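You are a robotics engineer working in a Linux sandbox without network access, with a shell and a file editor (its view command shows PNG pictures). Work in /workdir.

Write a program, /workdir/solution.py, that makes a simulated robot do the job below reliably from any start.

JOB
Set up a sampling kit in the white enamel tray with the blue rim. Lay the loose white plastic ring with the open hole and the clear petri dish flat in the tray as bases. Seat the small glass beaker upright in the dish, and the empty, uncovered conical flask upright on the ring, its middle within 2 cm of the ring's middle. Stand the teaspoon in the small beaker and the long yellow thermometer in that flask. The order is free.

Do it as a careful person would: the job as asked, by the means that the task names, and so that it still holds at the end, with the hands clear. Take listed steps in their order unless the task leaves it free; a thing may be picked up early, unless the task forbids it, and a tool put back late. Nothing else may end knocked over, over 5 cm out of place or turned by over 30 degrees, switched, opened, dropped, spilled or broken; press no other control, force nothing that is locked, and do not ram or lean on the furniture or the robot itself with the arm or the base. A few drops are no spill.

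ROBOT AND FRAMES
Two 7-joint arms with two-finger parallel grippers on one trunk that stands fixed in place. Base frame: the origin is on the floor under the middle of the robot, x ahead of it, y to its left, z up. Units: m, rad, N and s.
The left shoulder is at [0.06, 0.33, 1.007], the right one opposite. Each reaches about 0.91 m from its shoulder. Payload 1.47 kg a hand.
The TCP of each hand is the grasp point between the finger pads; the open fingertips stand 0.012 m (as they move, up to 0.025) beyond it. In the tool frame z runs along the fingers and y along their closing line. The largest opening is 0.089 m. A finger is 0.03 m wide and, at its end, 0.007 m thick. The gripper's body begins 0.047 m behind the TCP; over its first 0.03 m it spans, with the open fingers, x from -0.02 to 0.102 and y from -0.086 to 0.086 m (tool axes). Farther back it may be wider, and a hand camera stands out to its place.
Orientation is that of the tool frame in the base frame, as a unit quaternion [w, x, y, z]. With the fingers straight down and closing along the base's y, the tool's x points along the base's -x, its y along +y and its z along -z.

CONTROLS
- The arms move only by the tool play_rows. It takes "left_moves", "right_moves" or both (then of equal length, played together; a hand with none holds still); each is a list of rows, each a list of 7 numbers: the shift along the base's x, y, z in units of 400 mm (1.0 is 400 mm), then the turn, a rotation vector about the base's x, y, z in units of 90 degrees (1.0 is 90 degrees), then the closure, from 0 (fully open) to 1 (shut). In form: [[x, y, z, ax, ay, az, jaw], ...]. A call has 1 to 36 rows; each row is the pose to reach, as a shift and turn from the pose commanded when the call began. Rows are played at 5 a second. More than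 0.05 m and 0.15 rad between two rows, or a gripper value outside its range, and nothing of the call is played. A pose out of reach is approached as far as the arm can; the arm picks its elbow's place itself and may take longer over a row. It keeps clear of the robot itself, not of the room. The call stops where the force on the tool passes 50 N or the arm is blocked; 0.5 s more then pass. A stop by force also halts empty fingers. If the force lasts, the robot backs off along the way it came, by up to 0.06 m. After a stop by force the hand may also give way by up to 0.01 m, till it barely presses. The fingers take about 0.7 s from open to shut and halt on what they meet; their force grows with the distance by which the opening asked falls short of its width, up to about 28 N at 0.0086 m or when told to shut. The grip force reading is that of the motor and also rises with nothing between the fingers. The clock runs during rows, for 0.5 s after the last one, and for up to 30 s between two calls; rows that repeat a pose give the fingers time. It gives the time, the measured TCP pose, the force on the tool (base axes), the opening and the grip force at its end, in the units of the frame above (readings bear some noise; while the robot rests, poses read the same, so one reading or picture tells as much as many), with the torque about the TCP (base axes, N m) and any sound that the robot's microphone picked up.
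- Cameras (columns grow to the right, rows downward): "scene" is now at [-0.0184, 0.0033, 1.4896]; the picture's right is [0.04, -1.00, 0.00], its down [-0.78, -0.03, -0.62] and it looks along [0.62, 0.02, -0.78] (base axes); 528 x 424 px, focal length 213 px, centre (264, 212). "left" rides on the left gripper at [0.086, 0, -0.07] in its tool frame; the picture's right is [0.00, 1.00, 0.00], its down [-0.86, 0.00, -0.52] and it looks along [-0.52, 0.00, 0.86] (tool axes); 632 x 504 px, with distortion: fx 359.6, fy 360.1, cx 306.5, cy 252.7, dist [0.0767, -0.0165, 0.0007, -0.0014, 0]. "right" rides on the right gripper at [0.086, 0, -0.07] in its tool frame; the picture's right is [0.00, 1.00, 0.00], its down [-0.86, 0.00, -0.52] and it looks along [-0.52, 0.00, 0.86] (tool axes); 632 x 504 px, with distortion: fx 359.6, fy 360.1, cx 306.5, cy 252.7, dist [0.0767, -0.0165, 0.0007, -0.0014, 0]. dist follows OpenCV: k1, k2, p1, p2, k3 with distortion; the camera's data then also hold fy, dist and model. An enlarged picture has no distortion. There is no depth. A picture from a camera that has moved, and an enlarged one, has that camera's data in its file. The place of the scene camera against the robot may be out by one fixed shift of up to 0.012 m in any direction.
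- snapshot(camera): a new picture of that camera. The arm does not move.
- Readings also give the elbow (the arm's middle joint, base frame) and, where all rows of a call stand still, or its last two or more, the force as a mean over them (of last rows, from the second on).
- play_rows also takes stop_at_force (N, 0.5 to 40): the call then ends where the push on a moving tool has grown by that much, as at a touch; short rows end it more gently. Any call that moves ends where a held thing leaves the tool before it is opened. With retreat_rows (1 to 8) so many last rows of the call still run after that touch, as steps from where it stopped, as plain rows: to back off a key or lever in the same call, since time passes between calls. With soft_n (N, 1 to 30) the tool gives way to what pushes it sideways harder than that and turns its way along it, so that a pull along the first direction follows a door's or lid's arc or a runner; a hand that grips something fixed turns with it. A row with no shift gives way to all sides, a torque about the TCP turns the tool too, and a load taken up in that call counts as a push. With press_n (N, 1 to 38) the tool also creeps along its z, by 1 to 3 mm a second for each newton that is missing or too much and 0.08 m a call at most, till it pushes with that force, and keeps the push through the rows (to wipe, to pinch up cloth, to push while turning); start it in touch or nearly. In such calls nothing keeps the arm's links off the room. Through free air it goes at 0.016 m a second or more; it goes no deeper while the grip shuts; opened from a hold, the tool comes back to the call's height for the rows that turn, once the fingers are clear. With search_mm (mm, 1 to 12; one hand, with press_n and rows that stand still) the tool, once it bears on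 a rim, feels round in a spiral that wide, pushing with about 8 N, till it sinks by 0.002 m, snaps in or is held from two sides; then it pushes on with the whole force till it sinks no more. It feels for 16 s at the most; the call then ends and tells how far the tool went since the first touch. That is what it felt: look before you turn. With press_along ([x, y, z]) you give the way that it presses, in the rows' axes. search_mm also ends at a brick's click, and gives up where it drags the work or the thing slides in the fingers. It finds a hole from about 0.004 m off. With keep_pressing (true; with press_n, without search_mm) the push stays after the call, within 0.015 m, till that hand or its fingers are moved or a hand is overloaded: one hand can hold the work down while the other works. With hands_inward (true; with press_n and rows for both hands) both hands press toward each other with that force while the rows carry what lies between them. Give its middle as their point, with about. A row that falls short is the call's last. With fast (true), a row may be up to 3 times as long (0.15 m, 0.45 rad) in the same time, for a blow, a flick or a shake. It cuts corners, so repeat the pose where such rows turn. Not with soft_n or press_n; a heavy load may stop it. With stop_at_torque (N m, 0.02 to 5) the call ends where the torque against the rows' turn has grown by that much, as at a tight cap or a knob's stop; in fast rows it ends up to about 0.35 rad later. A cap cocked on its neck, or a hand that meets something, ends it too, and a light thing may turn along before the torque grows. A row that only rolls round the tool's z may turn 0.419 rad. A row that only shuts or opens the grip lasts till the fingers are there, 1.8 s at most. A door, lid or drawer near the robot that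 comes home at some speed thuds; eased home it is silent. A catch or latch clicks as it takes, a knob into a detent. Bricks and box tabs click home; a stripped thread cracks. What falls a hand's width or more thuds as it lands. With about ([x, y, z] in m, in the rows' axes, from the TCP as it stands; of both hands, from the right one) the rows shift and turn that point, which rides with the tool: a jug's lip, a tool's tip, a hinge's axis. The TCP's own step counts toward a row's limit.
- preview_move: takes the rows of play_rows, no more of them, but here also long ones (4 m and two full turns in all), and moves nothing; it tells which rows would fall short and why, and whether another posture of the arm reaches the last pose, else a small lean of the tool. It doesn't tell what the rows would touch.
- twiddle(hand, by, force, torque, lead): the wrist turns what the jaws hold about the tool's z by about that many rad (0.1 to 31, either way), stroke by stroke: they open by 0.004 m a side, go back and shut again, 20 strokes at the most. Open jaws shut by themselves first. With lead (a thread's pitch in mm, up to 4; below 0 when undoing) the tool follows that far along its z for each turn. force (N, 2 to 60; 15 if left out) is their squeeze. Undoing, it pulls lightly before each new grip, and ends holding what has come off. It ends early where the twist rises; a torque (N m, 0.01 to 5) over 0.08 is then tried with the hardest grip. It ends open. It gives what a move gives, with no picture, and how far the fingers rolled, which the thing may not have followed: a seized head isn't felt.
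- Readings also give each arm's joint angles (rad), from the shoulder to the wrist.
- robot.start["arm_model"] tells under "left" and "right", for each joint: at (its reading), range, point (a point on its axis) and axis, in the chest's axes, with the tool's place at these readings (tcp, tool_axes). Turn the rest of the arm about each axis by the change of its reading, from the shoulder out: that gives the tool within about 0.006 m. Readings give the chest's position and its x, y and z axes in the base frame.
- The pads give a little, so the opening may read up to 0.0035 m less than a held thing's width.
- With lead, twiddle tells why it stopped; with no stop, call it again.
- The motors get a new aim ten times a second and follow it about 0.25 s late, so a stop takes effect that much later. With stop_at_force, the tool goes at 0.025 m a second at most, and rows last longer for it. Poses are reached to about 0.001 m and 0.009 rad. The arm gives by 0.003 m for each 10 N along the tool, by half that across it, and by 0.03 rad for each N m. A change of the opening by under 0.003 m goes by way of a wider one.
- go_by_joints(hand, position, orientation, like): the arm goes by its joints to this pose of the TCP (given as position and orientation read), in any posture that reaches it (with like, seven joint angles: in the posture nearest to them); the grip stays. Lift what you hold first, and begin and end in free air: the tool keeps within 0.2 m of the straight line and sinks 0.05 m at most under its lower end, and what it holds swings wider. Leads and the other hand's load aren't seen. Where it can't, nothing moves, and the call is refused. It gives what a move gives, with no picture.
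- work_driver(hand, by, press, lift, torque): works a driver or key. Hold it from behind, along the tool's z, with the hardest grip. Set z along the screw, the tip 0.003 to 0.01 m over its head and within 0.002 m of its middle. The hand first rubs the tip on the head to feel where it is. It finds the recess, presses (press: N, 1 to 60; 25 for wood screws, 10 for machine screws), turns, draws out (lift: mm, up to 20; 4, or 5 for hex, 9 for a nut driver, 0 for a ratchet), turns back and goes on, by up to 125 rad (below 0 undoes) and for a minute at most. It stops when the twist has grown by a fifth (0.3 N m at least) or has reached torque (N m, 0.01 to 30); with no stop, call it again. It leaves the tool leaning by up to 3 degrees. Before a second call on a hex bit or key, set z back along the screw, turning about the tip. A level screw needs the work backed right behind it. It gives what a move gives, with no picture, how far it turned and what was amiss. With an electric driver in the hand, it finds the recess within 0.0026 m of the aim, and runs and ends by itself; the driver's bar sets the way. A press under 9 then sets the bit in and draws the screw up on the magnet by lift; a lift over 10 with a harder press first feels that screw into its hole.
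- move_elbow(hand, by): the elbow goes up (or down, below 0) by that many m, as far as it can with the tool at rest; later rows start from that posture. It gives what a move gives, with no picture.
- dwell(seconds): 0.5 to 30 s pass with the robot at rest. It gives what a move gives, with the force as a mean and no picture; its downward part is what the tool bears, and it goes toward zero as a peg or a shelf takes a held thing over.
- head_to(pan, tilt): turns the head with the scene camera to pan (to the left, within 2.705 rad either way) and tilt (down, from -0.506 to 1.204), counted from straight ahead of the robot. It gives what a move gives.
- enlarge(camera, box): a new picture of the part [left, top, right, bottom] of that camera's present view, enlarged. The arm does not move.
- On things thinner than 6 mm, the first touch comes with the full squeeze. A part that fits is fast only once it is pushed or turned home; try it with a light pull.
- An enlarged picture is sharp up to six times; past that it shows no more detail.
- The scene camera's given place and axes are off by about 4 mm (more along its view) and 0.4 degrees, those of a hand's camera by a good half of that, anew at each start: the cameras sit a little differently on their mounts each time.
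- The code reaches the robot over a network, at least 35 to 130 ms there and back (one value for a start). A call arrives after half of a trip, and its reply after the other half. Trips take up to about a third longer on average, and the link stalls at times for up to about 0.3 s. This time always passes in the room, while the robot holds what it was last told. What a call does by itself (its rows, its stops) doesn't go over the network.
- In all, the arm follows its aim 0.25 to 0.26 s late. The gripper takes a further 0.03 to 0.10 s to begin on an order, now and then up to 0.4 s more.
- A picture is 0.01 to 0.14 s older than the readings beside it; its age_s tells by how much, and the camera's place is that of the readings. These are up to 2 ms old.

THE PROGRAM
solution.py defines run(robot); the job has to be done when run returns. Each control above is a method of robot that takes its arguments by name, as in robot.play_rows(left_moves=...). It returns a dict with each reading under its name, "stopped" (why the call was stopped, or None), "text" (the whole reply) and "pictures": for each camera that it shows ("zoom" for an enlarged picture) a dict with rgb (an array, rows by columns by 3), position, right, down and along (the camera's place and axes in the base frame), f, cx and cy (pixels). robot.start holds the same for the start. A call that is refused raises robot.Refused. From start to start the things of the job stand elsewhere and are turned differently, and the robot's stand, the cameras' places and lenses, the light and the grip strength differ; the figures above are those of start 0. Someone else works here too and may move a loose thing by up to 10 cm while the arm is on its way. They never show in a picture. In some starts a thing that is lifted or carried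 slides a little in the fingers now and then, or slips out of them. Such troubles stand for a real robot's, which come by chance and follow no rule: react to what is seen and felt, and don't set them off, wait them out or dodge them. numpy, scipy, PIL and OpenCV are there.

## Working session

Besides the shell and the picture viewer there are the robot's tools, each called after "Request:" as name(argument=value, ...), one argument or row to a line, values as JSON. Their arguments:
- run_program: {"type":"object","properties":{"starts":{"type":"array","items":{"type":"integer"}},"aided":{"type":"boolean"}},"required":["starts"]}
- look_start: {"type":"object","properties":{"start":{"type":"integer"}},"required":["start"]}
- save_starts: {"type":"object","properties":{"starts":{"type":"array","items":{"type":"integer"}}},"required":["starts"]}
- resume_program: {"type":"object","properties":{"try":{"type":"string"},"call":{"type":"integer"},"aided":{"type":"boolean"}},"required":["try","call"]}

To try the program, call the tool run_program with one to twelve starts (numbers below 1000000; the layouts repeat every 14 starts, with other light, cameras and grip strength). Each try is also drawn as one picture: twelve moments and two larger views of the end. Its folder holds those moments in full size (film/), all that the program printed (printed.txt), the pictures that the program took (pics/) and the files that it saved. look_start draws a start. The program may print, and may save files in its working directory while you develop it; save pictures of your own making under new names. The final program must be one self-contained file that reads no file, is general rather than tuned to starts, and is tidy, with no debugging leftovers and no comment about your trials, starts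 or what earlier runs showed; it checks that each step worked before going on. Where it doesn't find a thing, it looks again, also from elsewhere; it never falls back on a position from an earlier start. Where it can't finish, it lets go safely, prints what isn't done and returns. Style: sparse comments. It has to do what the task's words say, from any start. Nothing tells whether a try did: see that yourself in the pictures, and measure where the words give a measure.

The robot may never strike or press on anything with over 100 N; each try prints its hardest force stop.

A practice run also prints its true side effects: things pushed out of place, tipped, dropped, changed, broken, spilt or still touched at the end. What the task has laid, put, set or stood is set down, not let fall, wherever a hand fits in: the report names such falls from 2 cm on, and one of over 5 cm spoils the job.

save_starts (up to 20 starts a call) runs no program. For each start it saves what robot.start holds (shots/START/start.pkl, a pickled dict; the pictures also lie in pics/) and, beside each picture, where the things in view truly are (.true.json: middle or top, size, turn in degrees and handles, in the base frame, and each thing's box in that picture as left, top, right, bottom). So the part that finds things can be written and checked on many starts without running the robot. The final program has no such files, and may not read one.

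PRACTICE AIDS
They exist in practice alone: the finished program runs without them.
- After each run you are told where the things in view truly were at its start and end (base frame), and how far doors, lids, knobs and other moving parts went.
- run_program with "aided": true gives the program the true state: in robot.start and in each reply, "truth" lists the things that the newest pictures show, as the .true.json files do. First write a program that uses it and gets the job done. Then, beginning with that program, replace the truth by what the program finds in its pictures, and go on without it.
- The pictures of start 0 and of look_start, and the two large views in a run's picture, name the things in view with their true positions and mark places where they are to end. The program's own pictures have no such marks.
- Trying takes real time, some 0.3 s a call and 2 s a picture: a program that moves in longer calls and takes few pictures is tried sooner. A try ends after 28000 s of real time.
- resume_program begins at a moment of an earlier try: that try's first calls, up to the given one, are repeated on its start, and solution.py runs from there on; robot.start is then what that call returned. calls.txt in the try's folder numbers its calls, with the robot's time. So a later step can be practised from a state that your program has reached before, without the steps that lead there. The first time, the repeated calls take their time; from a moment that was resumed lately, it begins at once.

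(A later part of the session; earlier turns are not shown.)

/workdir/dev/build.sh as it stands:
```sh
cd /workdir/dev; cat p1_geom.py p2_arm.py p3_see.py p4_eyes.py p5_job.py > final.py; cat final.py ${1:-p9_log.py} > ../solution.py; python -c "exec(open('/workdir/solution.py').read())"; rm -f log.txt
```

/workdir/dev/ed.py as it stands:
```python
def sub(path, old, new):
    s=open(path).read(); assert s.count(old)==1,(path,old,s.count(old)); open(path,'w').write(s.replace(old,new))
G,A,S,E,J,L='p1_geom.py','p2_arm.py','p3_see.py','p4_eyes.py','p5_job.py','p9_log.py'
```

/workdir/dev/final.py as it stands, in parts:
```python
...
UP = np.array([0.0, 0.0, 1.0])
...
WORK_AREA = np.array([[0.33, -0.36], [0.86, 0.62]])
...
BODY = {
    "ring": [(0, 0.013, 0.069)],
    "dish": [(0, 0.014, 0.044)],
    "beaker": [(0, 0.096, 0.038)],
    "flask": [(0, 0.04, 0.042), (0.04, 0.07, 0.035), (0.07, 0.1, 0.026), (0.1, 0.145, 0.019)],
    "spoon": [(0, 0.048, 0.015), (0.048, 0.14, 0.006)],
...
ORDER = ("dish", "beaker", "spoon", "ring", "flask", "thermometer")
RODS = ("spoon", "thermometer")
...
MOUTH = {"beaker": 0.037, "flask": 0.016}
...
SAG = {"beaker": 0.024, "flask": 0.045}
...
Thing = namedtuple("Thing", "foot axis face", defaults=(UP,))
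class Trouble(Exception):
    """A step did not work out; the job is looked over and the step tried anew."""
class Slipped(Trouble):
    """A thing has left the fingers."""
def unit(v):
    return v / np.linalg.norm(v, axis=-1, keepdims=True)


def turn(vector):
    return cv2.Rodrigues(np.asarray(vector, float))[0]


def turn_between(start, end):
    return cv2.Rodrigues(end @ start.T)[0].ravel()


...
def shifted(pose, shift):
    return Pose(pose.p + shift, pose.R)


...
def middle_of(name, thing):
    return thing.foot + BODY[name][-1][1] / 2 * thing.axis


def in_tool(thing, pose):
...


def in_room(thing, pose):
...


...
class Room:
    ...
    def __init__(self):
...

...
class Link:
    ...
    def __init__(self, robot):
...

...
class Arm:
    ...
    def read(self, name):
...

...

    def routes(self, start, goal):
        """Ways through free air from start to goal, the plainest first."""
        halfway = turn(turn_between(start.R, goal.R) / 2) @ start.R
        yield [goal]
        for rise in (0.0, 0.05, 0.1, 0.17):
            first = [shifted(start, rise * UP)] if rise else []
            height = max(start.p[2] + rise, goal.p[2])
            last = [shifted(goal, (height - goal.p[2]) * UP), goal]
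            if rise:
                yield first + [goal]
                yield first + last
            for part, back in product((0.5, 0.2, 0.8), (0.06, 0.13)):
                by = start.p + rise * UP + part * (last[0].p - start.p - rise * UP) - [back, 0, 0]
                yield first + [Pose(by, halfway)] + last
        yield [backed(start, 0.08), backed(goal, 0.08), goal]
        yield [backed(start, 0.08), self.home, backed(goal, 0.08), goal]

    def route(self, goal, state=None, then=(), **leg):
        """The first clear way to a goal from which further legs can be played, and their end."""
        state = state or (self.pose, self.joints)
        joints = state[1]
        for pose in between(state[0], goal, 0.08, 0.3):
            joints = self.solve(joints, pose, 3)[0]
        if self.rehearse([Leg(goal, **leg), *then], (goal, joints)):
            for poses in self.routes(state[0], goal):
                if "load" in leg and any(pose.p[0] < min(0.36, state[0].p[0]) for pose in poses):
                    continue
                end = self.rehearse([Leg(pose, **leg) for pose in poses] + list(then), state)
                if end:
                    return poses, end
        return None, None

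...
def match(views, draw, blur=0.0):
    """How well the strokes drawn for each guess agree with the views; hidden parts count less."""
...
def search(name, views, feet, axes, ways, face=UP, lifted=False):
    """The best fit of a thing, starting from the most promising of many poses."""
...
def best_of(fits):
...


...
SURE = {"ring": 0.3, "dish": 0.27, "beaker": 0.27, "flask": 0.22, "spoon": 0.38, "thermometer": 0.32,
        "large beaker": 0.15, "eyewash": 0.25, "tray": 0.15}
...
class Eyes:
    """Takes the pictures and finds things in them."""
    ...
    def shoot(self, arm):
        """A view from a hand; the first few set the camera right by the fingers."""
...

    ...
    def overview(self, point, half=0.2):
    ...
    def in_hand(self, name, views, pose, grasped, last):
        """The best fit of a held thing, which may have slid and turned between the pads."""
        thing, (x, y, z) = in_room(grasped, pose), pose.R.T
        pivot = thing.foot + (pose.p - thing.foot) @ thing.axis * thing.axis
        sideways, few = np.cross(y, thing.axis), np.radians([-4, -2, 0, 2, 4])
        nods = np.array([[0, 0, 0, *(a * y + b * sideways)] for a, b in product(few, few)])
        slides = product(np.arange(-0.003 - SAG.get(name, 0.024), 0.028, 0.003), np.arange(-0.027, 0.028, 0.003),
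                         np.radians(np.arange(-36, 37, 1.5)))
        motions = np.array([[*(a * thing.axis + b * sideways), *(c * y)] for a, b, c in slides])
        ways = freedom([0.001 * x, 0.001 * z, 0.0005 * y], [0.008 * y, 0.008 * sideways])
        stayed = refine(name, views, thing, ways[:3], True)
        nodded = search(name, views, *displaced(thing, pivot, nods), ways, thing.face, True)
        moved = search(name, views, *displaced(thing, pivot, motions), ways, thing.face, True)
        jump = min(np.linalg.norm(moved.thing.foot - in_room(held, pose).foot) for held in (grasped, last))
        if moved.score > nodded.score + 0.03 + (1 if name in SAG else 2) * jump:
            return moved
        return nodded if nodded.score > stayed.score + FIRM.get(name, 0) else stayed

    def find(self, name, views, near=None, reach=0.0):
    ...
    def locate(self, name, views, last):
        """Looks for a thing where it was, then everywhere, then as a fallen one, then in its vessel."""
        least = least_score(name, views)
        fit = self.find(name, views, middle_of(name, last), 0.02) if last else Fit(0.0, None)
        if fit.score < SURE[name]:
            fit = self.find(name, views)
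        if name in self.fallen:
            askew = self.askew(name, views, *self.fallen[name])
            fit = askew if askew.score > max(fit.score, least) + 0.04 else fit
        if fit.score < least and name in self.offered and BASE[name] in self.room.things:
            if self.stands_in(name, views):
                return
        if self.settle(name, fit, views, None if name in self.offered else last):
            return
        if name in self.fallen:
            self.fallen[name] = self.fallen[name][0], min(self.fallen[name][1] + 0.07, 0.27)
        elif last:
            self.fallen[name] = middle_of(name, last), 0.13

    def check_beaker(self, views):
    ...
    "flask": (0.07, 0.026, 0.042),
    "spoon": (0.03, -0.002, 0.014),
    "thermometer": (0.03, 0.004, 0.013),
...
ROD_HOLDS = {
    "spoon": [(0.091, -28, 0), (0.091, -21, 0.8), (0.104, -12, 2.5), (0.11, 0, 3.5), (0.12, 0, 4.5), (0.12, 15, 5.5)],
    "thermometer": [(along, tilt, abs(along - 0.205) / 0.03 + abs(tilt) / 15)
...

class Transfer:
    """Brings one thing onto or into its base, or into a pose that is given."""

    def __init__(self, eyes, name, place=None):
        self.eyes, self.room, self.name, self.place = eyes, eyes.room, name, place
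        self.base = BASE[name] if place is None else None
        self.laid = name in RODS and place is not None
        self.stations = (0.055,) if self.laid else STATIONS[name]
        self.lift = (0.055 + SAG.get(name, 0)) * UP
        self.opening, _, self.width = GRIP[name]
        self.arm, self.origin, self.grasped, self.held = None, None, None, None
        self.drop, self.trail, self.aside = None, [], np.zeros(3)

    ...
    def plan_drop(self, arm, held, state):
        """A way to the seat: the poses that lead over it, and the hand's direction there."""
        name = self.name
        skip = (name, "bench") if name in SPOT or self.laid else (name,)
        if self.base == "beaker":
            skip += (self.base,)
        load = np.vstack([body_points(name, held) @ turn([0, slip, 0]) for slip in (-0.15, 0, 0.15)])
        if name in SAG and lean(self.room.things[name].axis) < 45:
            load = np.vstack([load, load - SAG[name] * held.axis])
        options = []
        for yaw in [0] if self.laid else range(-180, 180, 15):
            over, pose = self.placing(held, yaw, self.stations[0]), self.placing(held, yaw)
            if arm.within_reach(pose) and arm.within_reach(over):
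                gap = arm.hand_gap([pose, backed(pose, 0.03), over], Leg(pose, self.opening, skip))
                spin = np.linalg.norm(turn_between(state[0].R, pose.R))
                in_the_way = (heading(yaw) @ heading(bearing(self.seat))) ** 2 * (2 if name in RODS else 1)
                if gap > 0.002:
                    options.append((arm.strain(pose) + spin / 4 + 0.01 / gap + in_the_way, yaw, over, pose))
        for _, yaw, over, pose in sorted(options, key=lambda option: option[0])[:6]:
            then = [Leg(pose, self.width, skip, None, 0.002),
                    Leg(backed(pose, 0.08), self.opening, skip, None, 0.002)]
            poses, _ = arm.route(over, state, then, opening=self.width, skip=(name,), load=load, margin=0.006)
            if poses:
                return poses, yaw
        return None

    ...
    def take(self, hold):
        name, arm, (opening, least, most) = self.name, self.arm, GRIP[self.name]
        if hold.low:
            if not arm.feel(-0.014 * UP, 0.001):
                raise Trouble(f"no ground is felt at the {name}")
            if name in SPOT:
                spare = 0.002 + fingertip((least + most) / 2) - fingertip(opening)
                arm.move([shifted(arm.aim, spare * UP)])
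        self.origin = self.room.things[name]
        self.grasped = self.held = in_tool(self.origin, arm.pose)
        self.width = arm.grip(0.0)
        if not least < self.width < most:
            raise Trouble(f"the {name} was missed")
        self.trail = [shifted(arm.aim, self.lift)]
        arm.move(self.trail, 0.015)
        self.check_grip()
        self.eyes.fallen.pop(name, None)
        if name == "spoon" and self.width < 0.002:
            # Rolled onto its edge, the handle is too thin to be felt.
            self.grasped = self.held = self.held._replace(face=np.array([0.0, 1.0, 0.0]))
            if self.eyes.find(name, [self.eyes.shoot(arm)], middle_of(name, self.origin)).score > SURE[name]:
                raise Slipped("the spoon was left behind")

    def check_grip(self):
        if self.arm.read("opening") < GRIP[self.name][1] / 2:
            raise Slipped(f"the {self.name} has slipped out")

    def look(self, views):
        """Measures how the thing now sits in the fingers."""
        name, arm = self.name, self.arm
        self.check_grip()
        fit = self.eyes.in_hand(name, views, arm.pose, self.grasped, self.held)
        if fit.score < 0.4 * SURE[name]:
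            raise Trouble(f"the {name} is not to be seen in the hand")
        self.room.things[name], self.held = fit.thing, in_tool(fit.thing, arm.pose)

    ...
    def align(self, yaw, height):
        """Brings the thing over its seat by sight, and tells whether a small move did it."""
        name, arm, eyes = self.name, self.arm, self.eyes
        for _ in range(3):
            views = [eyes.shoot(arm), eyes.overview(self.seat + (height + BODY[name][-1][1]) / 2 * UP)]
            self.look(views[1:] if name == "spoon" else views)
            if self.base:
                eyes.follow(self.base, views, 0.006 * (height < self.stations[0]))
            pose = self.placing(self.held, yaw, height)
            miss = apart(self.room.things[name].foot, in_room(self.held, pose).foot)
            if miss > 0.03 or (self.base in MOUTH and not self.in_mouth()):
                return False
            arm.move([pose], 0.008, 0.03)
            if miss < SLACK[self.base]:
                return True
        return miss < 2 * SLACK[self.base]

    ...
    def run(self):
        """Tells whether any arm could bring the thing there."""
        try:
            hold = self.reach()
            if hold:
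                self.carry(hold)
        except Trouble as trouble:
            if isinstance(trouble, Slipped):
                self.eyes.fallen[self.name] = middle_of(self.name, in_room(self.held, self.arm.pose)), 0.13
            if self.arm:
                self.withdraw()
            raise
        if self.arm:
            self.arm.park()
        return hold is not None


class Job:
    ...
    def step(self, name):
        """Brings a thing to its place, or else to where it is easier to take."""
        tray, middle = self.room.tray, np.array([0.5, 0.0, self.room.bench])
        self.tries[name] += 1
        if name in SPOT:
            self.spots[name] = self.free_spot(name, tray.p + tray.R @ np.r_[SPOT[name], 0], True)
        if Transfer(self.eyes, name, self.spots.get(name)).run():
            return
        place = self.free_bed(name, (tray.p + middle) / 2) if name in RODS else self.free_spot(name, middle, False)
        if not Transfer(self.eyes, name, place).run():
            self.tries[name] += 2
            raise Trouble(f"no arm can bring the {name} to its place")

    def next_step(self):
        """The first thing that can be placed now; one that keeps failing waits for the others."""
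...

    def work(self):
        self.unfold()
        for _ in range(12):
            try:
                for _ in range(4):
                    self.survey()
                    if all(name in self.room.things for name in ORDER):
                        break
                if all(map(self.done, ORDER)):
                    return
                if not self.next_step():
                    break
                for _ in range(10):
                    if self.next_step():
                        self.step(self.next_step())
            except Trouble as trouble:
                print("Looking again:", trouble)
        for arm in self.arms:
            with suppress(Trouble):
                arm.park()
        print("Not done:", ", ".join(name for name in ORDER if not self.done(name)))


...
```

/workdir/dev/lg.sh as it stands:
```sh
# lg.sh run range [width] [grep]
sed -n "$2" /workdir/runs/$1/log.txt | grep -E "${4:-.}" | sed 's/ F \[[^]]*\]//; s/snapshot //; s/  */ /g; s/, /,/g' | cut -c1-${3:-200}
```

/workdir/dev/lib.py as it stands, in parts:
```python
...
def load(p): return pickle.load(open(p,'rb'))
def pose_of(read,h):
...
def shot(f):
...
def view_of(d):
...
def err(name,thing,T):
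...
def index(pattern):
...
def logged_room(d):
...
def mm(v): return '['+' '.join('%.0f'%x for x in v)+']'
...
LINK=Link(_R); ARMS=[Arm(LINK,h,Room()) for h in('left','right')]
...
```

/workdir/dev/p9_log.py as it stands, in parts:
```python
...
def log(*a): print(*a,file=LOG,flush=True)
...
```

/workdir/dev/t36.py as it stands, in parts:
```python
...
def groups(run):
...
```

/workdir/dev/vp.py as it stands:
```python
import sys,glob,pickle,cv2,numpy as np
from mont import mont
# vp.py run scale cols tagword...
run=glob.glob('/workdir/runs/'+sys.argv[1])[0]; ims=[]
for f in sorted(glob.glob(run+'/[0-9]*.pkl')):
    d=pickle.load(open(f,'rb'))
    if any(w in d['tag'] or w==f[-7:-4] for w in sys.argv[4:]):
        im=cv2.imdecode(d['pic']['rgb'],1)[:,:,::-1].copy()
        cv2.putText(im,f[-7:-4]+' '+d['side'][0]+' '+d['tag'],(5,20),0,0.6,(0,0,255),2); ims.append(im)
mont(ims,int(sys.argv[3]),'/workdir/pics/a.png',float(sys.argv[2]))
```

```bash
cd /workdir/dev; sh lg.sh 019_start52 '1,$p' 170 'TROUBLE|plan|lower|askew|left the|thud|in_hand (th|sp|fl)|\[.(teaspoon|thermometer)' | head -80
```

```text
 plan dish left yaw -30 tilt 0 n 1 2.1s
 plan dish left yaw -120 tilt 0 n 1 0.8s
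 lower dish True yaw -30 above 0.0030 5.0s
 plan beaker left yaw -90 tilt 60 n 1 1.9s
 lower beaker True yaw -75 above 0.0022 8.2s
 plan spoon left yaw 0 tilt 28 n 1 1.0s
 plan spoon left yaw -2 tilt 21 n 1 0.9s
 plan spoon left yaw 1 tilt 28 n 1 0.9s
82 205.7 l 5 [0.4687,0.1425,0.9379] open 0.0087 ['teaspoon [0.433,0.143,0.916] y180 t1 z0.909']
83 211.6 l 25 [0.4708,0.3523,1.0801] open 0.0087 ['teaspoon [0.478,0.34,1.041] y118 t77 z0.971']
 in_hand spoon 0.47 [0.478 0.337 1.042] lean 14 err [0,-3,1] 1.2s
86 214.8 l 2 [0.4743,0.3538,1.0832] open 0.0087 ['teaspoon [0.48,0.342,1.043] y124 t77 z0.974']
87 218.6 l 16 sf [0.4654,0.3657,1.024] open 0.0087 ['teaspoon [0.471,0.354,0.984] y124 t77 z0.915']
 in_hand spoon 0.44 [0.471 0.35 0.986] lean 14 err [0,-4,2] 1.1s
91 224.6 l 11 sf [0.4615,0.3749,0.9822] open 0.0087 ['teaspoon [0.468,0.364,0.942] y118 t76 z0.873']
 in_hand spoon 0.37 [0.467 0.361 0.943] lean 14 err [-1,-3,0] 1.2s
95 231.8 l 36 sf [0.4602,0.3785,0.9713] open 0.0087 STOP row 16 (left hand): touch ['teaspoon [0.466,0.367,0.931] y124 t76 z0.862']
 lower spoon True yaw -60 above 0.0044 6.8s
96 233.2 l 3 [0.4602,0.3785,0.9713] open 0.0184 ['teaspoon [0.47,0.361,0.929] y123 t70 z0.861']
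 plan ring left yaw -45 tilt 0 n 1 3.4s
109 262.1 l 5 [0.3924,-0.0428,0.931] open 0.0 STOP row 5 (left hand): the held thing left the tool ['ring [0.425,-0.014,0.856] y180 t0 z0.85']
TROUBLE a thing slipped out of the left hand
 askew ring 0.59 [ 0.427 -0.014 0.855] lean 3 err [2,0,-1] 18.5s
 plan ring left yaw -45 tilt 0 n 1 3.0s
 lower ring True yaw -45 above 0.0007 6.2s
 plan flask right yaw -60 tilt 30 n 3 3.7s
 in_hand flask 0.29 [0.459 0.187 1.016] lean 1 err [1,-2,-4] 3.5s
 in_hand flask 0.29 [0.459 0.188 0.959] lean 1 err [1,-2,-2] 4.1s
 lower flask True yaw 90 above -0.0006 10.3s
 plan thermometer left yaw -90 tilt 0 n 1 2.1s
178 441.4 l 3 [0.578,0.2163,0.8794] open 0.0107 ['thermometer [0.578,0.27,0.859] y-90 t0 z0.854']
179 443.0 l 5 [0.5774,0.2145,0.9345] open 0.0107 ['thermometer [0.578,0.268,0.915] y-90 t0 z0.909']
 in_hand thermometer 0.14 [0.46 0.204 1.16 ] lean 8 err [-1,87,-39] 1.5s
 lower thermometer False yaw -90 above 0.1434 2.5s
183 454.2 l 7 [0.4574,0.1844,1.2802] open 0.0107 ['thermometer [0.459,0.113,1.236] y92 t130 z1.118']
184 455.4 l 2 [0.4548,0.1531,1.2712] open 0.0107 ['thermometer [0.455,0.079,1.232] y90 t134 z1.122']
 in_hand thermometer 0.15 [0.452 0.164 1.187] lean 6 err [-4,85,-45] 1.5s
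187 459.1 l 2 [0.4559,0.1542,1.272] open 0.0107 ['thermometer [0.457,0.079,1.236] y91 t136 z1.128']
 in_hand thermometer 0.16 [0.457 0.164 1.189] lean 4 err [0,85,-46] 1.6s
190 462.8 l 2 [0.4543,0.1534,1.2698] open 0.0107 ['thermometer [0.455,0.078,1.233] y90 t136 z1.124']
 in_hand thermometer 0.14 [0.449 0.145 1.202] lean 16 err [-6,67,-31] 1.4s
 lower thermometer False yaw -90 above 0.1894 7.7s
193 466.1 l 1 [0.4542,0.1543,1.2748] open 0.0107 ['thermometer [0.454,0.079,1.238] y90 t136 z1.129']
194 468.1 l 6 [0.4666,0.1523,1.2537] open 0.0107 ['thermometer [0.484,0.097,1.194] y110 t116 z1.057']
 in_hand thermometer 0.15 [0.464 0.166 1.188] lean 4 err [-20,70,-6] 1.5s
197 471.8 l 2 [0.4652,0.1528,1.252] open 0.0107 ['thermometer [0.481,0.097,1.192] y107 t116 z1.054']
 in_hand thermometer 0.15 [0.461 0.166 1.186] lean 4 err [-20,69,-6] 1.6s
201 479.2 l 16 sf [0.4643,0.1573,1.1937] open 0.0107 ['thermometer [0.48,0.101,1.134] y107 t116 z0.997']
 in_hand thermometer 0.06 [0.465 0.148 1.135] lean 17 err [-15,47,1] 2.0s
TROUBLE the thermometer is not to be seen in the hand
204 489.1 l 36 [0.428,0.1932,1.208] open 0.0107 ['thermometer [0.429,0.162,1.13] y101 t94 z0.98']
205 496.9 l 36 [0.5777,0.2037,0.9041] open 0.0107 ['thermometer [0.578,0.269,0.872] y-90 t10 z0.851']
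206 499.8 l 28 sf [0.5784,0.2052,0.8853] open 0.0107 STOP row 11 (left hand): touch ['thermometer [0.579,0.271,0.86] y-90 t9 z0.853']
207 501.1 l 3 [0.5784,0.2052,0.8853] open 0.0299 ['thermometer [0.578,0.271,0.86] y-90 t0 z0.854']
 plan thermometer left yaw -91 tilt 0 n 1 2.3s
229 569.9 l 3 [0.5794,0.2164,0.8793] open 0.0113 ['thermometer [0.58,0.271,0.859] y-90 t0 z0.854']
230 571.5 l 5 [0.5791,0.2183,0.9349] open 0.0113 ['thermometer [0.579,0.273,0.915] y-90 t0 z0.909']
231 578.2 l 28 [0.4529,0.1798,1.2429] open 0.0113 ['thermometer [0.453,0.164,1.187] y-90 t86 z1.036']
 in_hand thermometer 0.43 [0.455 0.166 1.188] lean 4 err [2,2,1] 1.6s
234 581.9 l 1 [0.4512,0.1792,1.242] open 0.0113 ['thermometer [0.451,0.163,1.185] y-81 t86 z1.035']
235 585.7 l 16 sf [0.4525,0.1809,1.1831] open 0.0113 ['thermometer [0.452,0.165,1.127] y-81 t86 z0.976']
 in_hand thermometer 0.43 [0.454 0.167 1.126] lean 4 err [2,1,-1] 1.6s
238 589.3 l 1 [0.4525,0.1809,1.1855] open 0.0113 ['thermometer [0.452,0.165,1.129] y-81 t86 z0.979']
239 594.7 l 24 sf [0.4521,0.1872,1.0933] open 0.0113 ['thermometer [0.451,0.172,1.037] y-80 t86 z0.887']
 in_hand thermometer 0.50 [0.453 0.172 1.035] lean 4 err [2,0,-2] 1.5s
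243 602.4 l 36 sf [0.4533,0.1893,1.0771] open 0.0113 STOP row 19 (left hand): touch ['thermometer [0.453,0.174,1.021] y-90 t86 z0.871']
 lower thermometer True yaw -90 above 0.0011 8.2s
244 603.8 l 3 [0.4523,0.1889,1.0773] open 0.0298 ['thermometer [0.452,0.169,1.02] y-94 t84 z0.87']
```

```bash
cd /workdir/dev; grep -n "" ../runs/019_start52/log.txt | sed -n '/:172 /,/:183 /p' | cut -d: -f2- | sed 's/  */ /g' | cut -c1-230; echo; sed -n '/^187 /,$p' ../runs/019_start50/log.txt | grep -E 'TROUBLE|plan|lower|askew|check_b|in_vessel|(find|settle) (beaker|dish)' | sed 's/  */ /g' | cut -c1-150 | head -60
```

```text
172 432.7 l 17 [0.5793, 0.2145, 0.9676] F [0.4, -0.4, 0.4] open 0.0296 
173 432.7 snapshot left ready thermometer | 
 find thermometer 0.73 [0.578 0.271 0.857] lean 90 err [2, 1, -2] 0.4s
 settle thermometer True stayed 0.73 err [2, 1, -2] 0.0s
174 434.0 l 1 [0.5775, 0.2152, 0.9526] F [0.8, -0.2, 0.0] open 0.0296 
175 437.4 l 14 sf [0.5782, 0.2164, 0.882] F [0.3, -0.7, -0.5] open 0.0296 
176 437.4 snapshot left at thermometer | 
 still_there thermometer True stayed 0.52 err [2, 1, -2] 0.1s
177 439.8 l 15 sf [0.5779, 0.2163, 0.879] F [-0.8, -0.2, 0.9] open 0.0296 STOP row 8 (left hand): touch 
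178 441.4 l 3 [0.578, 0.2163, 0.8794] F [-0.5, 0.2, 1.1] open 0.0107 ['thermometer [0.578, 0.27, 0.859] y-90 t0 z0.854']
179 443.0 l 5 [0.5774, 0.2145, 0.9345] F [0.2, -0.2, -0.5] open 0.0107 ['thermometer [0.578, 0.268, 0.915] y-90 t0 z0.909']
180 449.6 l 28 [0.4591, 0.1884, 1.2428] F [1.3, -0.1, -0.1] open 0.0107 ['flask [0.452, 0.18, 0.939] y-39 t0 z0.867', 'thermometer [0.46, 0.117, 1.199] y91 t130 z1.081']
181 449.6 snapshot left align thermometer 0.170 | 
182 449.6 enlarge scene align thermometer 0.170 | 
 in_hand thermometer 0.14 [0.46 0.204 1.16 ] lean 8 err [-1, 87, -39] 1.5s
 find flask 0.46 [0.454 0.181 0.938] lean 0 err [2, 1, -1] 0.8s
 settle flask True stayed 0.19 err [2, 1, -1] 0.1s
 lower thermometer False yaw -90 above 0.1434 2.5s
183 454.2 l 7 [0.4574, 0.1844, 1.2802] F [-0.1, 0.6, 0.1] open 0.0107 ['thermometer [0.459, 0.113, 1.236] y92 t130 z1.118']

 find beaker 0.61 [0.444 0.364 0.902] lean 0 err [5, 3, -4] 0.7s
 settle beaker True stayed 0.61 err [5, 3, -4] 0.1s
 find beaker 0.50 [0.443 0.362 0.902] lean 0 err [4, 1, -4] 0.8s
 settle beaker True stayed 0.50 err [4, 1, -4] 0.1s
 find beaker 0.51 [0.442 0.363 0.902] lean 0 err [3, 2, -4] 0.7s
 settle beaker True stayed 0.50 err [3, 2, -4] 0.1s
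 lower spoon True yaw -75 above 0.0089 14.6s
 in_vessel spoon 0.34 [0.446 0.339 0.933] lean 21 err [-2, -2, 3] 5.2s
 plan beaker NONE 6.3s
 plan beaker NONE 16.6s
TROUBLE no arm can bring the beaker to its place
 find dish 0.28 [0.438 0.36 0.861] lean 0 err [0, 0, 0] 0.9s
 settle dish True stayed 0.23 err [0, 0, 0] 0.2s
 find beaker 0.57 [0.439 0.361 0.906] lean 0 err [0, 0, 0] 0.9s
 settle beaker True stayed 0.52 err [0, 0, 0] 0.2s
 check_beaker lean 0.0 2.3s
 in_vessel spoon 0.27 [0.446 0.341 0.934] lean 23 err [-2, 0, 4] 6.0s
 plan ring right yaw 30 tilt 0 n 3 3.7s
 lower ring True yaw 75 above 0.0015 6.6s
 plan flask right yaw -15 tilt 30 n 3 1.4s
 lower flask True yaw 90 above -0.0036 9.0s
 plan thermometer left yaw -90 tilt 0 n 1 2.1s
 lower thermometer True yaw -90 above 0.0011 7.4s
 in_vessel thermometer 0.52 [0.436 0.176 1.02 ] lean 7 err [1, -1, 0] 0.6s
 find dish 0.26 [0.439 0.36 0.861] lean 0 err [1, 0, 0] 1.3s
 find dish 0.26 [0.439 0.36 0.861] lean 0 err [1, 0, 0] 6.6s
 settle dish True stayed 0.26 err [1, 0, 0] 0.4s
 find beaker 0.56 [0.439 0.361 0.906] lean 0 err [0, 0, 0] 0.8s
 settle beaker True stayed 0.56 err [0, 0, 0] 0.1s
 check_beaker lean 0.0 2.6s
 in_vessel spoon 0.28 [0.446 0.34 0.933] lean 22 err [-2, -1, 3] 6.6s
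 in_vessel thermometer 0.43 [0.435 0.176 1.021] lean 7 err [0, -1, 1] 0.8s
```

```bash
cd /workdir/dev; python vp.py 019_start52 0.8 3 181 182 186
```

```text
(no output)
```

View /workdir/pics/a.png

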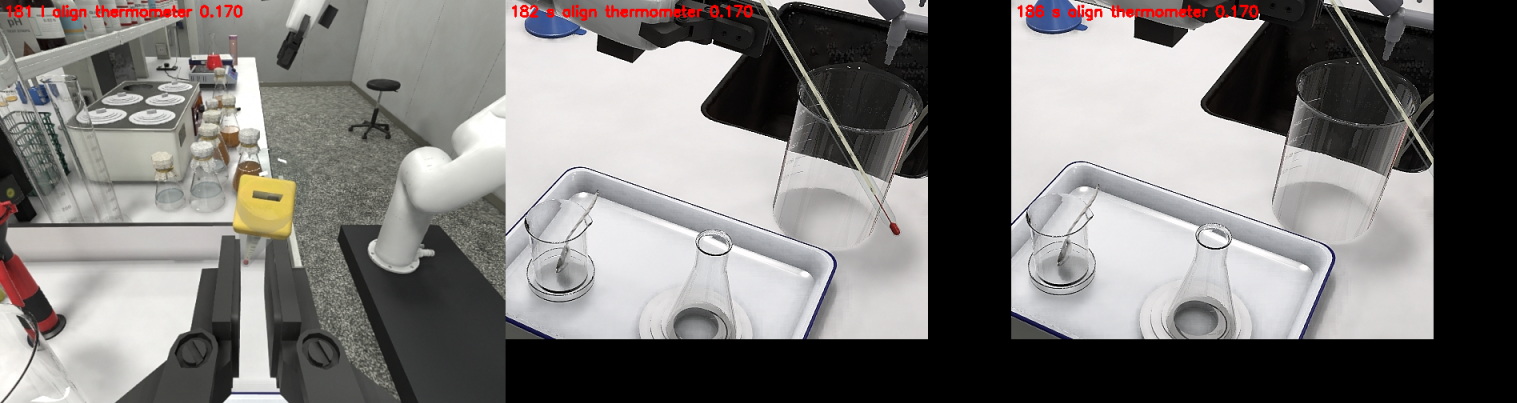

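```bash
cd /workdir/dev; export OMP_NUM_THREADS=1; python t45.py '0[01][0-9]*' | awk '{ $1=""; print }' | grep -E "(^| )[01]\.[0-9]" | cut -c1-160 | head -20; cat > t51.py <<'E'
import glob,re,collections,numpy as np
S=collections.defaultdict(list)
for run in sorted(glob.glob('/workdir/runs/01[3-9]*')+glob.glob('/workdir/runs/02*')):
    for l in open(run+'/log.txt'):
        m=re.match(r'\s+in_hand (\w+) ([-\d.]+) .*err \[(.*)\]',l)
        if m:
            e=np.linalg.norm(eval(m[3])); S[m[1],e<9].append((float(m[2]),run[-11:]))
for k in sorted(S):
    v=sorted(S[k]); a=[x[0] for x in v]
    print(k,len(v),np.percentile(a,[0,2,10,50,100]).round(2), v[:3] if k[1] else v[-3:])
E
python t51.py; cat t45.py
```

```text
('beaker', np.False_) 11 [0.37 0.37 0.37 0.41 0.49] [(0.45, '015_start41'), (0.46, '015_start41'), (0.49, '015_start41')]
('beaker', np.True_) 123 [0.4  0.41 0.48 0.54 0.63] [(0.4, '015_start41'), (0.41, '015_start41'), (0.41, '015_start42')]
('dish', np.True_) 82 [0.51 0.52 0.53 0.56 0.71] [(0.51, '015_start41'), (0.51, '016_start30'), (0.52, '014_start10')]
('flask', np.False_) 17 [0.19 0.2  0.22 0.31 0.36] [(0.33, '014_start10'), (0.34, '014_start10'), (0.36, '015_start41')]
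('flask', np.True_) 105 [0.21 0.26 0.29 0.34 0.47] [(0.21, '015_start41'), (0.24, '015_start43'), (0.26, '015_start43')]
('ring', np.True_) 90 [0.4  0.4  0.42 0.45 0.59] [(0.4, '013_start10'), (0.4, '014_start10'), (0.4, '015_start43')]
('spoon', np.False_) 15 [0.27 0.28 0.31 0.37 0.53] [(0.45, '016_start30'), (0.5, '014_start37'), (0.53, '015_start40')]
('spoon', np.True_) 163 [0.19 0.24 0.3  0.41 0.51] [(0.19, '015_start28'), (0.2, '/013_start4'), (0.22, '019_start50')]
('thermometer', np.False_) 7 [0.06 0.07 0.11 0.15 0.16] [(0.15, '019_start52'), (0.15, '019_start52'), (0.16, '019_start52')]
('thermometer', np.True_) 127 [0.4  0.4  0.4  0.46 0.58] [(0.4, '/014_start3'), (0.4, '013_start12'), (0.4, '013_start12')]
import glob,re,sys
for run in sorted(glob.glob('/workdir/runs/'+sys.argv[1])):
    on=False; out=[]
    for l in open(run+'/log.txt'):
        if 'still_there spoon True' in l: on=True; out=[]; t0=None; continue
        if not on: continue
        m=re.match(r'\d+ ([\d.]+)  [lr] (\d+) .*open ([-\d.]+)',l)
        if m:
            o=float(m[3])
            if o<0.02: out.append('%.1f'%(o*1000)+('!r'+re.search(r'row (\d+)',l)[1]+'/'+m[2] if 'left the tool' in l else ''))
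        if 'lower spoon True' in l or 'TROUBLE' in l: on=False; print(run[14:],' '.join(out))Traceback (most recent call last):
  File "/workdir/dev/t45.py", line 4, in <module>
    for l in open(run+'/log.txt'):
             ~~~~^^^^^^^^^^^^^^^^
FileNotFoundError: [Errno 2] No such file or directory: '/workdir/runs/002_start3/log.txt'
```

```bash
cd /workdir/dev; python t45.py '01[0-6]*' | grep -E " [012]\.[0-9]" | cut -c1-120 | head -30; grep -h -E "in_hand spoon" ../runs/01[3-9]*/log.txt | awk '{print}' | python -c "
import sys,re,numpy as np
for l in sys.stdin:
    e=eval(re.search(r'err (\[.*\])',l)[1])
    if np.linalg.norm(e)>=9: print(l.split()[2],e,end='; ')
"; echo; grep -h -E "in_hand flask" ../runs/01[3-9]*/log.txt | python -c "
import sys,re,numpy as np
for l in sys.stdin:
    e=eval(re.search(r'err (\[.*\])',l)[1])
    if np.linalg.norm(e)>=9: print(l.split()[2],e,end='; ')
"
```

```text
012_start3 8.9 8.9 0.0!r10/25
012_start3 9.2 9.2 0.0!r7/27
012_start3 0.5
013_start13 9.4 9.4 0.1!r15/28
013_start13 9.2 9.2 0.2!r6/23
013_start4 9.0 9.0 0.2!r14/27
013_start5 9.0 1.2 0.0!r1/27
015_start28 8.7 8.7 0.0!r12/25
015_start28 9.3 0.0!r5/5
016_start30 8.9 8.9 0.0!r8/27
016_start30 9.4 9.4 3.6 3.6 3.6 0.0!r13/16
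016_start41 9.3 9.3 8.5 8.5 8.5 8.5 8.5 8.5 8.5 0.1!r19/36
0.35 [-1, -5, -8]; 0.37 [-3, -5, -8]; 0.35 [2, -4, -8]; 0.38 [-2, -5, -9]; 0.41 [-6, -7, 3]; 0.50 [-2, 0, -10]; 0.53 [-2, -1, -9]; 0.41 [6, 1, -7]; 0.45 [4, -5, -7]; 0.41 [2, -3, -12]; 0.34 [4, -2, -15]; 0.27 [-7, 5, 5]; 0.30 [3, -6, 7]; 0.36 [4, -1, -13]; 0.32 [1, -1, -13]; 
0.22 [4, -10, 6]; 0.33 [2, 0, -15]; 0.34 [2, -9, 25]; 0.31 [1, -9, 29]; 0.33 [0, -25, 26]; 0.31 [2, -22, 25]; 0.29 [3, -10, 41]; 0.29 [5, -9, 38]; 0.25 [5, -6, 42]; 0.31 [2, -9, 44]; 0.19 [-3, -5, 46]; 0.23 [-6, 5, 47]; 0.33 [-1, -5, 19]; 0.21 [-5, -4, 45]; 0.32 [1, -8, 27]; 0.24 [5, -7, 39]; 0.36 [1, -4, -10]; 
```

```bash
cd /workdir/dev; grep -E "in_hand flask" ../runs/01[3-9]*/log.txt | python -c "
import sys,re,numpy as np
for l in sys.stdin:
    e=eval(re.search(r'err (\[.*\])',l)[1])
    if np.linalg.norm(e)>=9: print(l[8:19],end=' ')
"; echo; sed -n '/^1[0-9][0-9] .*ready flask/,$p' ../runs/014_start10/log.txt | grep -E "in_hand flask|lower flask|'flask" | sed 's/  */ /g; s/ F \[[^]]*\]//' | cut -c1-140 | head -12
```

```text
013_start13 013_start13 014_start10 014_start10 014_start10 014_start10 014_start10 014_start10 014_start10 014_start10 014_start10 014_start10 014_start10 014_start10 014_start10 014_start10 015_start41 
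150 369.8 r 3 [0.6609, -0.1634, 0.974] open 0.0376 ['flask [0.662, -0.165, 0.923] y162 t0 z0.85']
151 372.1 r 8 [0.6618, -0.1639, 1.053] open 0.0364 ['flask [0.661, -0.16, 0.957] y166 t1 z0.884']
152 382.4 r 36 [0.4592, 0.1882, 1.0647] open 0.0364 ['flask [0.458, 0.184, 0.969] y-44 t1 z0.896']
 in_hand flask 0.34 [0.46 0.175 0.994] lean 9 err [2, -9, 25] 3.9s
156 391.2 r 8 [0.4625, 0.1901, 1.088] open 0.0364 ['flask [0.458, 0.2, 0.993] y-44 t9 z0.912']
 in_hand flask 0.31 [0.459 0.191 1.021] lean 3 err [1, -9, 29] 3.8s
159 398.0 r 3 [0.4577, 0.188, 1.0839] open 0.0364 ['flask [0.458, 0.197, 0.988] y-44 t8 z0.908']
 in_hand flask 0.33 [0.458 0.172 1.014] lean 21 err [0, -25, 26] 3.7s
 lower flask False yaw 90 above 0.0787 16.0s
162 404.6 r 2 [0.4581, 0.191, 1.0895] open 0.0364 ['flask [0.458, 0.2, 0.994] y-44 t8 z0.914']
163 406.6 r 6 [0.4577, 0.1786, 1.0879] open 0.0364 ['flask [0.458, 0.222, 1.002] y-40 t29 z0.91']
 in_hand flask 0.31 [0.46 0.2 1.027] lean 20 err [2, -22, 25] 2.9s
```

```bash
cd /workdir/dev; export OMP_NUM_THREADS=1; python - <<'E'
from ed import *
sub(J,'''    "spoon": [(0.091, -28, 0), (0.091, -21, 0.8), (0.104, -12, 2.5), (0.11, 0, 3.5), (0.12, 0, 4.5), (0.12, 15, 5.5)],''','''    "spoon": [(0.091, -28, 0), (0.091, -21, 0.8)],''')
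sub(J,'"spoon": (0.03, -0.002, 0.014),','"spoon": (0.03, 0.001, 0.014),')
sub(J,'''        if name == "spoon" and self.width < 0.002:
            # Rolled onto its edge, the handle is too thin to be felt.
            self.grasped = self.held = self.held._replace(face=np.array([0.0, 1.0, 0.0]))
            if self.eyes.find(name, [self.eyes.shoot(arm)], middle_of(name, self.origin)).score > SURE[name]:
                raise Slipped("the spoon was left behind")
''','')
sub(J,'''        fit = self.eyes.in_hand(name, views, arm.pose, self.grasped, self.held)
        if fit.score < 0.4 * SURE[name]:
''','''        thin = name == "spoon" and arm.read("opening") < 0.005
        fit = best_of(self.eyes.in_hand(name, views, arm.pose, grasped, self.held)
                      for grasped in (rolled(self.grasped) if thin else [self.grasped]))
        if fit.score < (0.24 if name == "thermometer" else 0.14):
''')
sub(J,'''class Transfer:''','''def rolled(spoon):
    """A spoon as it sits in the fingers once its handle has rolled flat, either way."""
    pivot, handle = spoon.foot + 0.1 * spoon.axis, unit(spoon.axis - 0.15 * spoon.face)
    spins = [turn(angle * handle) for angle in (-np.pi / 2, np.pi / 2)]
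    return [Thing(pivot + spin @ (spoon.foot - pivot), spin @ spoon.axis, spin @ spoon.face) for spin in spins]


class Transfer:''')
sub(E,'''        slides = product(np.arange(-0.003 - SAG.get(name, 0.024), 0.028, 0.003), np.arange(-0.027, 0.028, 0.003),
                         np.radians(np.arange(-36, 37, 1.5)))
''','''        droop = 54 if name in RODS else 36
        slides = product(np.arange(-0.003 - SAG.get(name, 0.024), 0.028, 0.003), np.arange(-0.027, 0.028, 0.003),
                         np.radians(np.arange(-droop, droop + 1, 1.5)))
''')
sub(A,'''    def routes(self, start, goal):
        """Ways through free air from start to goal, the plainest first."""
        halfway = turn(turn_between(start.R, goal.R) / 2) @ start.R
        yield [goal]
''','''    def routes(self, start, goal, rear):
        """Ways through free air, the plainest first; to rear is to rise and turn before setting out."""
        halfway = turn(turn_between(start.R, goal.R) / 2) @ start.R
        for part in (1, 0.7, 0.4) if rear else ():
            yield [shifted(goal, part * (start.p - goal.p) * [1, 1, 0]), goal]
        yield [goal]
''')
sub(A,"def route(self, goal, state=None, then=(), **leg):","def route(self, goal, state=None, then=(), rear=False, **leg):")
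sub(A,"for poses in self.routes(state[0], goal):","for poses in self.routes(state[0], goal, rear):")
sub(J,"poses, _ = arm.route(over, state, then, opening=self.width, skip=(name,), load=load, margin=0.006)","""# A rod that is carried level may droop in the fingers.
            poses, _ = arm.route(over, state, then, self.base in MOUTH,
                                 opening=self.width, skip=(name,), load=load, margin=0.006)""")
sub(J,'''                for _ in range(10):
                    if self.next_step():
                        self.step(self.next_step())
''','''                self.make_round()
''')
sub(J,'''    def work(self):''','''    def make_round(self):
        """Takes step after step, until none is left or a thing that was placed seems amiss."""
        placed = set()
        while (name := self.next_step()) and name not in placed:
            placed.update(filter(self.set_right, ORDER))
            self.step(name)

    def work(self):''')
sub(J,'''            if isinstance(trouble, Slipped):
                self.eyes.fallen[self.name] = middle_of(self.name, in_room(self.held, self.arm.pose)), 0.13
''','''            if self.trail:
                reach = 0.13 if isinstance(trouble, Slipped) else 0.04
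                self.eyes.fallen[self.name] = middle_of(self.name, in_room(self.held, self.arm.pose)), reach
''')
E
python t42.py spoon 013_start{10,11} 014_start{29,32,37}; python t42.py thermometer 013_start{10,11,12,13} 014_start{28,29,30,31,32,33,34,35,36,37}; cat > t52.py <<'E'
from lib import *
from t36 import groups
run,name=sys.argv[1:3]; grasped=None
for tag,fs in groups(run):
    if tag=='at '+name: grasped=None
    if not tag.startswith('align '+name): continue
    for k in range(0,len(fs),2):
        d=shot(fs[k+1]); room=logged_room(d); eyes=Eyes(LINK,room,ARMS); pose=pose_of(d['read'],d['arm']); held=Thing(*d['held'])
        if grasped is None: grasped=last=held
        views=[view_of(shot(f)) for f in fs[k:k+2]][name=='spoon':]; t0=time.time()
        thin=name=='spoon' and d['read'][d['arm']+'_opening']<0.005
        fits=[eyes.in_hand(name,views,pose,g,last) for g in (rolled(grasped) if thin else [grasped])]; f=best_of(fits); last=in_tool(f.thing,pose)
        print(fs[k][-7:-4],tag[-5:],['%.2f'%x.score for x in fits],mm(err(name,f.thing,d['truth'])),'foot',mm(last.foot*1000),'%.1fs'%(time.time()-t0))
E
python t52.py 019_start52 thermometer;  python t52.py 019_start50 spoon | head -14
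```

```text
013_start10 [364 145 863] [454 378 861] left yaw 1 tilt 28 n 1 drop yaw -60 n 2 strain 0.1 0.4 0.7s
013_start11 [338 94 862] [430 325 861] left yaw 0 tilt 28 n 1 drop yaw -75 n 2 strain 0.1 0.5 0.9s
014_start29 [429 194 862] [516 425 860] left yaw -0 tilt 28 n 1 drop yaw -45 n 2 strain 0.0 0.3 0.7s
014_start32 [347 44 863] [436 276 861] left yaw 0 tilt 28 n 1 drop yaw -75 n 2 strain 0.1 0.4 0.9s
014_start37 [428 172 862] [518 402 861] left yaw -0 tilt 28 n 1 drop yaw -60 n 2 strain 0.0 0.4 0.8s
181 0.170 ['0.42'] [1 3 4] foot [-140 -3 178] 2.0s
185 0.170 ['0.21'] [-3 -15 9] foot [-119 4 210] 1.9s
188 0.170 ['0.37'] [1 -1 2] foot [-143 -3 182] 2.0s
191 0.170 ['0.14'] [-5 67 -31] foot [-213 5 43] 1.9s
195 0.170 ['0.46'] [1 3 5] foot [-140 -3 177] 1.9s
198 0.170 ['0.43'] [1 2 6] foot [-139 -3 177] 2.0s
202 0.110 ['0.47'] [1 2 5] foot [-141 -4 176] 2.5s
232 0.170 ['0.43'] [2 3 -0] foot [-205 -4 18] 2.1s
236 0.110 ['0.43'] [2 2 -0] foot [-205 -3 18] 2.1s
240 0.018 ['0.50'] [2 1 -1] foot [-206 -2 19] 2.1s
127 0.121 ['0.52', '0.52'] [2 2 -4] foot [-106 0 40] 2.9s
131 0.060 ['0.42', '0.48'] [2 3 -7] foot [-109 -13 40] 2.8s
135 0.018 ['0.38', '0.41'] [-2 2 -8] foot [-110 -4 40] 2.7s
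138 0.018 ['0.43', '0.36'] [-2 -0 2] foot [-99 18 40] 2.9s
142 0.121 ['0.53', '0.55'] [6 7 -10] foot [-112 -12 43] 2.8s
146 0.121 ['0.46', '0.48'] [2 -1 2] foot [-101 -0 39] 2.9s
149 0.121 ['0.53', '0.54'] [4 2 -1] foot [-104 -2 39] 2.8s
152 0.121 ['0.48', '0.48'] [1 -1 3] foot [-99 1 39] 2.8s
157 0.121 ['0.46', '0.52'] [5 2 -4] foot [-106 -0 40] 2.6s
160 0.121 ['0.55', '0.53'] [-0 0 -1] foot [-103 14 39] 2.8s
164 0.060 ['0.47', '0.47'] [2 5 -11] foot [-113 -7 41] 2.9s
167 0.060 ['0.39', '0.46'] [10 7 -17] foot [-120 -19 40] 2.8s
170 0.060 ['0.47', '0.52'] [6 9 -15] foot [-117 -18 43] 2.8s
175 0.121 ['0.49', '0.50'] [2 1 -6] foot [-108 -8 40] 2.8sTraceback (most recent call last):
  File "/workdir/dev/t42.py", line 9, in <module>
    f=[f for f,t in index(run) if t=='ready '+name][0]
      ~~~~~~~~~~~~~~~~~~~~~~~~~~~~~~~~~~~~~~~~~~~~~^^^
IndexError: list index out of range
```

```bash
cd /workdir/dev; export OMP_NUM_THREADS=1; python - <<'E'
from ed import *
import re
s=open(J).read(); a=s.index('def rolled('); b=s.index('class Transfer:'); open(J,'w').write(s[:a]+s[b:])
sub(J,'''        thin = name == "spoon" and arm.read("opening") < 0.005
        fit = best_of(self.eyes.in_hand(name, views, arm.pose, grasped, self.held)
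                      for grasped in (rolled(self.grasped) if thin else [self.grasped]))
''','''        fit = self.eyes.in_hand(name, views, arm.pose, self.grasped, self.held)
''')
sub(J,'''    def __init__(self, eyes, name, place=None):
        self.eyes, self.room, self.name, self.place = eyes, eyes.room, name, place
''','''    def __init__(self, eyes, name, place=None, fussy=False):
        self.eyes, self.room, self.name, self.place, self.fussy = eyes, eyes.room, name, place, fussy
''')
sub(J,'''            raise Slipped(f"the {self.name} has slipped out")
''','''            raise Slipped(f"the {self.name} has slipped out")
        if self.fussy and self.name == "spoon" and self.arm.read("opening") < 0.005:
            raise Trouble("the spoon has rolled onto its edge")
''')
sub(J,"if Transfer(self.eyes, name, self.spots.get(name)).run():","if Transfer(self.eyes, name, self.spots.get(name), self.tries[name] < 4).run():")
sub(E,"droop = 54 if","droop = 60 if")
sub(J,'''        name, arm, eyes = self.name, self.arm, self.eyes
        for _ in range(3):
            views = [eyes.shoot(arm), eyes.overview(self.seat + (height + BODY[name][-1][1]) / 2 * UP)]
''','''        name, arm, eyes, length = self.name, self.arm, self.eyes, BODY[self.name][-1][1]
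        for _ in range(3):
            views = [eyes.shoot(arm), eyes.overview(self.seat + (height + length) / 2 * UP, max(0.2, 0.8 * length))]
''')
E
python t42.py thermometer 013_start{11,12,13} 014_start{28,29,31,32,33,34,35,36,37} 2>&1 | tail -12; tail -3 ../runs/017_start28/calls.txt; cat p9_log.py > p9_res.py; cat >> p9_res.py <<'E'
_run2=run
def run(robot):
    print(sorted(robot.start))
    s0=pickle.load(open('/workdir/shots/0/start.pkl','rb'))
    for k in ('arm_model','chest position'): robot.start.setdefault(k,s0[k])
    Job.unfold=lambda self:None
    _run2(robot)
E
sh build.sh p9_res.py
```

```text
013_start11 [555 370 859] [439 136 870] left yaw -90 tilt 0 n 1 drop yaw -90 n 2 strain 0.5 0.4 2.8s
013_start12 [592 418 858] [473 188 869] left yaw -90 tilt 0 n 1 drop yaw -90 n 2 strain 0.6 0.5 2.4s
013_start13 [645 397 858] [520 165 870] left yaw -90 tilt 0 n 1 drop yaw -75 n 2 strain 0.6 0.3 2.3s
014_start28 [593 413 858] [479 212 869] left yaw -90 tilt 0 n 1 drop yaw -75 n 2 strain 0.6 0.4 2.0s
014_start29 [642 470 858] [532 234 869] left yaw -90 tilt 0 n 1 drop yaw -75 n 2 strain 0.7 0.4 1.9s
014_start31 [644 456 858] [530 224 869] left yaw -91 tilt 0 n 1 drop yaw -75 n 2 strain 0.7 0.4 2.1s
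014_start32 [559 320 859] [444 87 870] left yaw -90 tilt 0 n 1 drop yaw -90 n 2 strain 0.5 0.3 3.5s
014_start33 [602 370 859] [479 133 870] left yaw -90 tilt 0 n 1 drop yaw -90 n 2 strain 0.5 0.4 2.8s
014_start34 [590 477 857] [474 242 868] left yaw -90 tilt 0 n 1 drop yaw -75 n 2 strain 0.7 0.4 2.3s
014_start35 [592 368 859] [476 136 870] left yaw -90 tilt 0 n 1 drop yaw -90 n 2 strain 0.5 0.4 2.9s
014_start36 [564 420 857] [444 186 869] left yaw -90 tilt 0 n 1 drop yaw -90 n 2 strain 0.6 0.5 2.6s
014_start37 [642 447 858] [523 216 870] left yaw -90 tilt 0 n 1 drop yaw -75 n 2 strain 0.7 0.4 1.9s
48 152.7 s snapshot
49 156.5 s play_rows
50 159.3 s enlarge
```

```bash
cd /workdir/dev; export OMP_NUM_THREADS=1; python - <<'E'
from ed import *
sub(E,'''        elif last:
            self.fallen[name] = middle_of(name, last), 0.13
''','''        else:
            self.fallen[name] = middle_of(name, last) if last else WORK_AREA.mean(axis=0), 0.13
''')
E
sh build.sh p9_res.py
```

```text
(no output)
```

Request:
resume_program(
  try="017_start28",
  call=50,
  aided=true,
)

```text
start 28: the program ran to its end; ended at 616 s after 213 calls; force stops 0; side effects: none; picture: runs/020_start28/film.png
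truly, at the start (base frame, m): bath ring middle [0.44, -0.015, 0.856], turned 180.0 degrees; enamel tray top [0.501, 0.26, 0.853], turned 180.0 degrees; petri dish middle [0.575, -0.007, 0.857], turned -166.0 degrees; small beaker middle [0.444, -0.201, 0.898], turned 83.0 degrees; conical flask middle [0.688, -0.168, 0.922], turned -115.0 degrees; teaspoon middle [0.448, 0.14, 0.861], turned 180.0 degrees; lab thermometer middle [0.59, 0.265, 0.859], turned -90.0 degrees; enamel tray middle [0.501, 0.26, 0.868], turned 180.0 degrees
truly, at the end (base frame, m): bath ring middle [0.467, 0.18, 0.86], turned 180.0 degrees; enamel tray top [0.501, 0.26, 0.853], turned 180.0 degrees; petri dish middle [0.468, 0.369, 0.861], turned -165.0 degrees; small beaker middle [0.469, 0.37, 0.906], turned 98.0 degrees; conical flask middle [0.468, 0.179, 0.939], turned -130.0 degrees; teaspoon middle [0.472, 0.355, 0.926], turned 149.0 degrees; lab thermometer middle [0.472, 0.168, 1.02], turned -68.0 degrees; paper cover middle [0.404, -0.604, 1.013], turned -177.0 degrees; paper cover middle [0.524, -0.525, 1.009], turned -157.0 degrees; paper cover middle [0.521, -0.655, 1.009], turned -156.0 degrees; large wort flask middle [0.404, -0.604, 0.938], turned -177.0 degrees; large water flask middle [0.524, -0.525, 0.938], turned -157.0 degrees; paper cover middle [0.627, -0.525, 0.98], turned -177.0 degrees; paper cover middle [0.522, -0.77, 1.01], turned -177.0 degrees; large water flask middle [0.521, -0.655, 0.938], turned -156.0 degrees; small water flask middle [0.627, -0.525, 0.921], turned -177.0 degrees
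truly, parts that move: eyewash dust cap turns from 0 (shut) to 110 (open) degrees: -0 at the start, -0 to -0 on the way, -0 at the end; eyewash lever turns from 0 (shut) to 16 (open) degrees: 0 at the start, 0 to 0 on the way, 0 at the end; soap pump slides from 0 (shut) to 13 (open) mm: -0 at the start, -0 to -0 on the way, -0 at the end; right tap knob turns from 0 (shut) to 120 (open) degrees: 0 at the start, 0 to 0 on the way, 0 at the end; tools drawer slides from 0 (shut) to 360 (open) mm: 0 at the start, 0 to 0 on the way, 0 at the end; first bench drawer slides from 0 (shut) to 360 (open) mm: 68 at the start, 68 to 68 on the way, 68 at the end; gooseneck tap knob turns from 0 (shut) to 120 (open) degrees: 0 at the start, 0 to 0 on the way, 0 at the end
['2.92 times; it has an f, cx and cy of its own', 'arm_model', 'chest axes', 'chest position', 'head pan, tilt', 'left_elbow', 'left_force', 'left_ft_torque', 'left_gripper_force', 'left_joint angles', 'left_opening', 'left_orientation', 'left_position', 'pictures', 'right_elbow', 'right_force', 'right_ft_torque', 'right_gripper_force', 'right_joint angles', 'right_opening', 'right_orientation', 'right_position', 'stopped', 'text', 'time_s', 'truth']
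Looking again: the spoon has slipped out
calls 213 cpu 161
```

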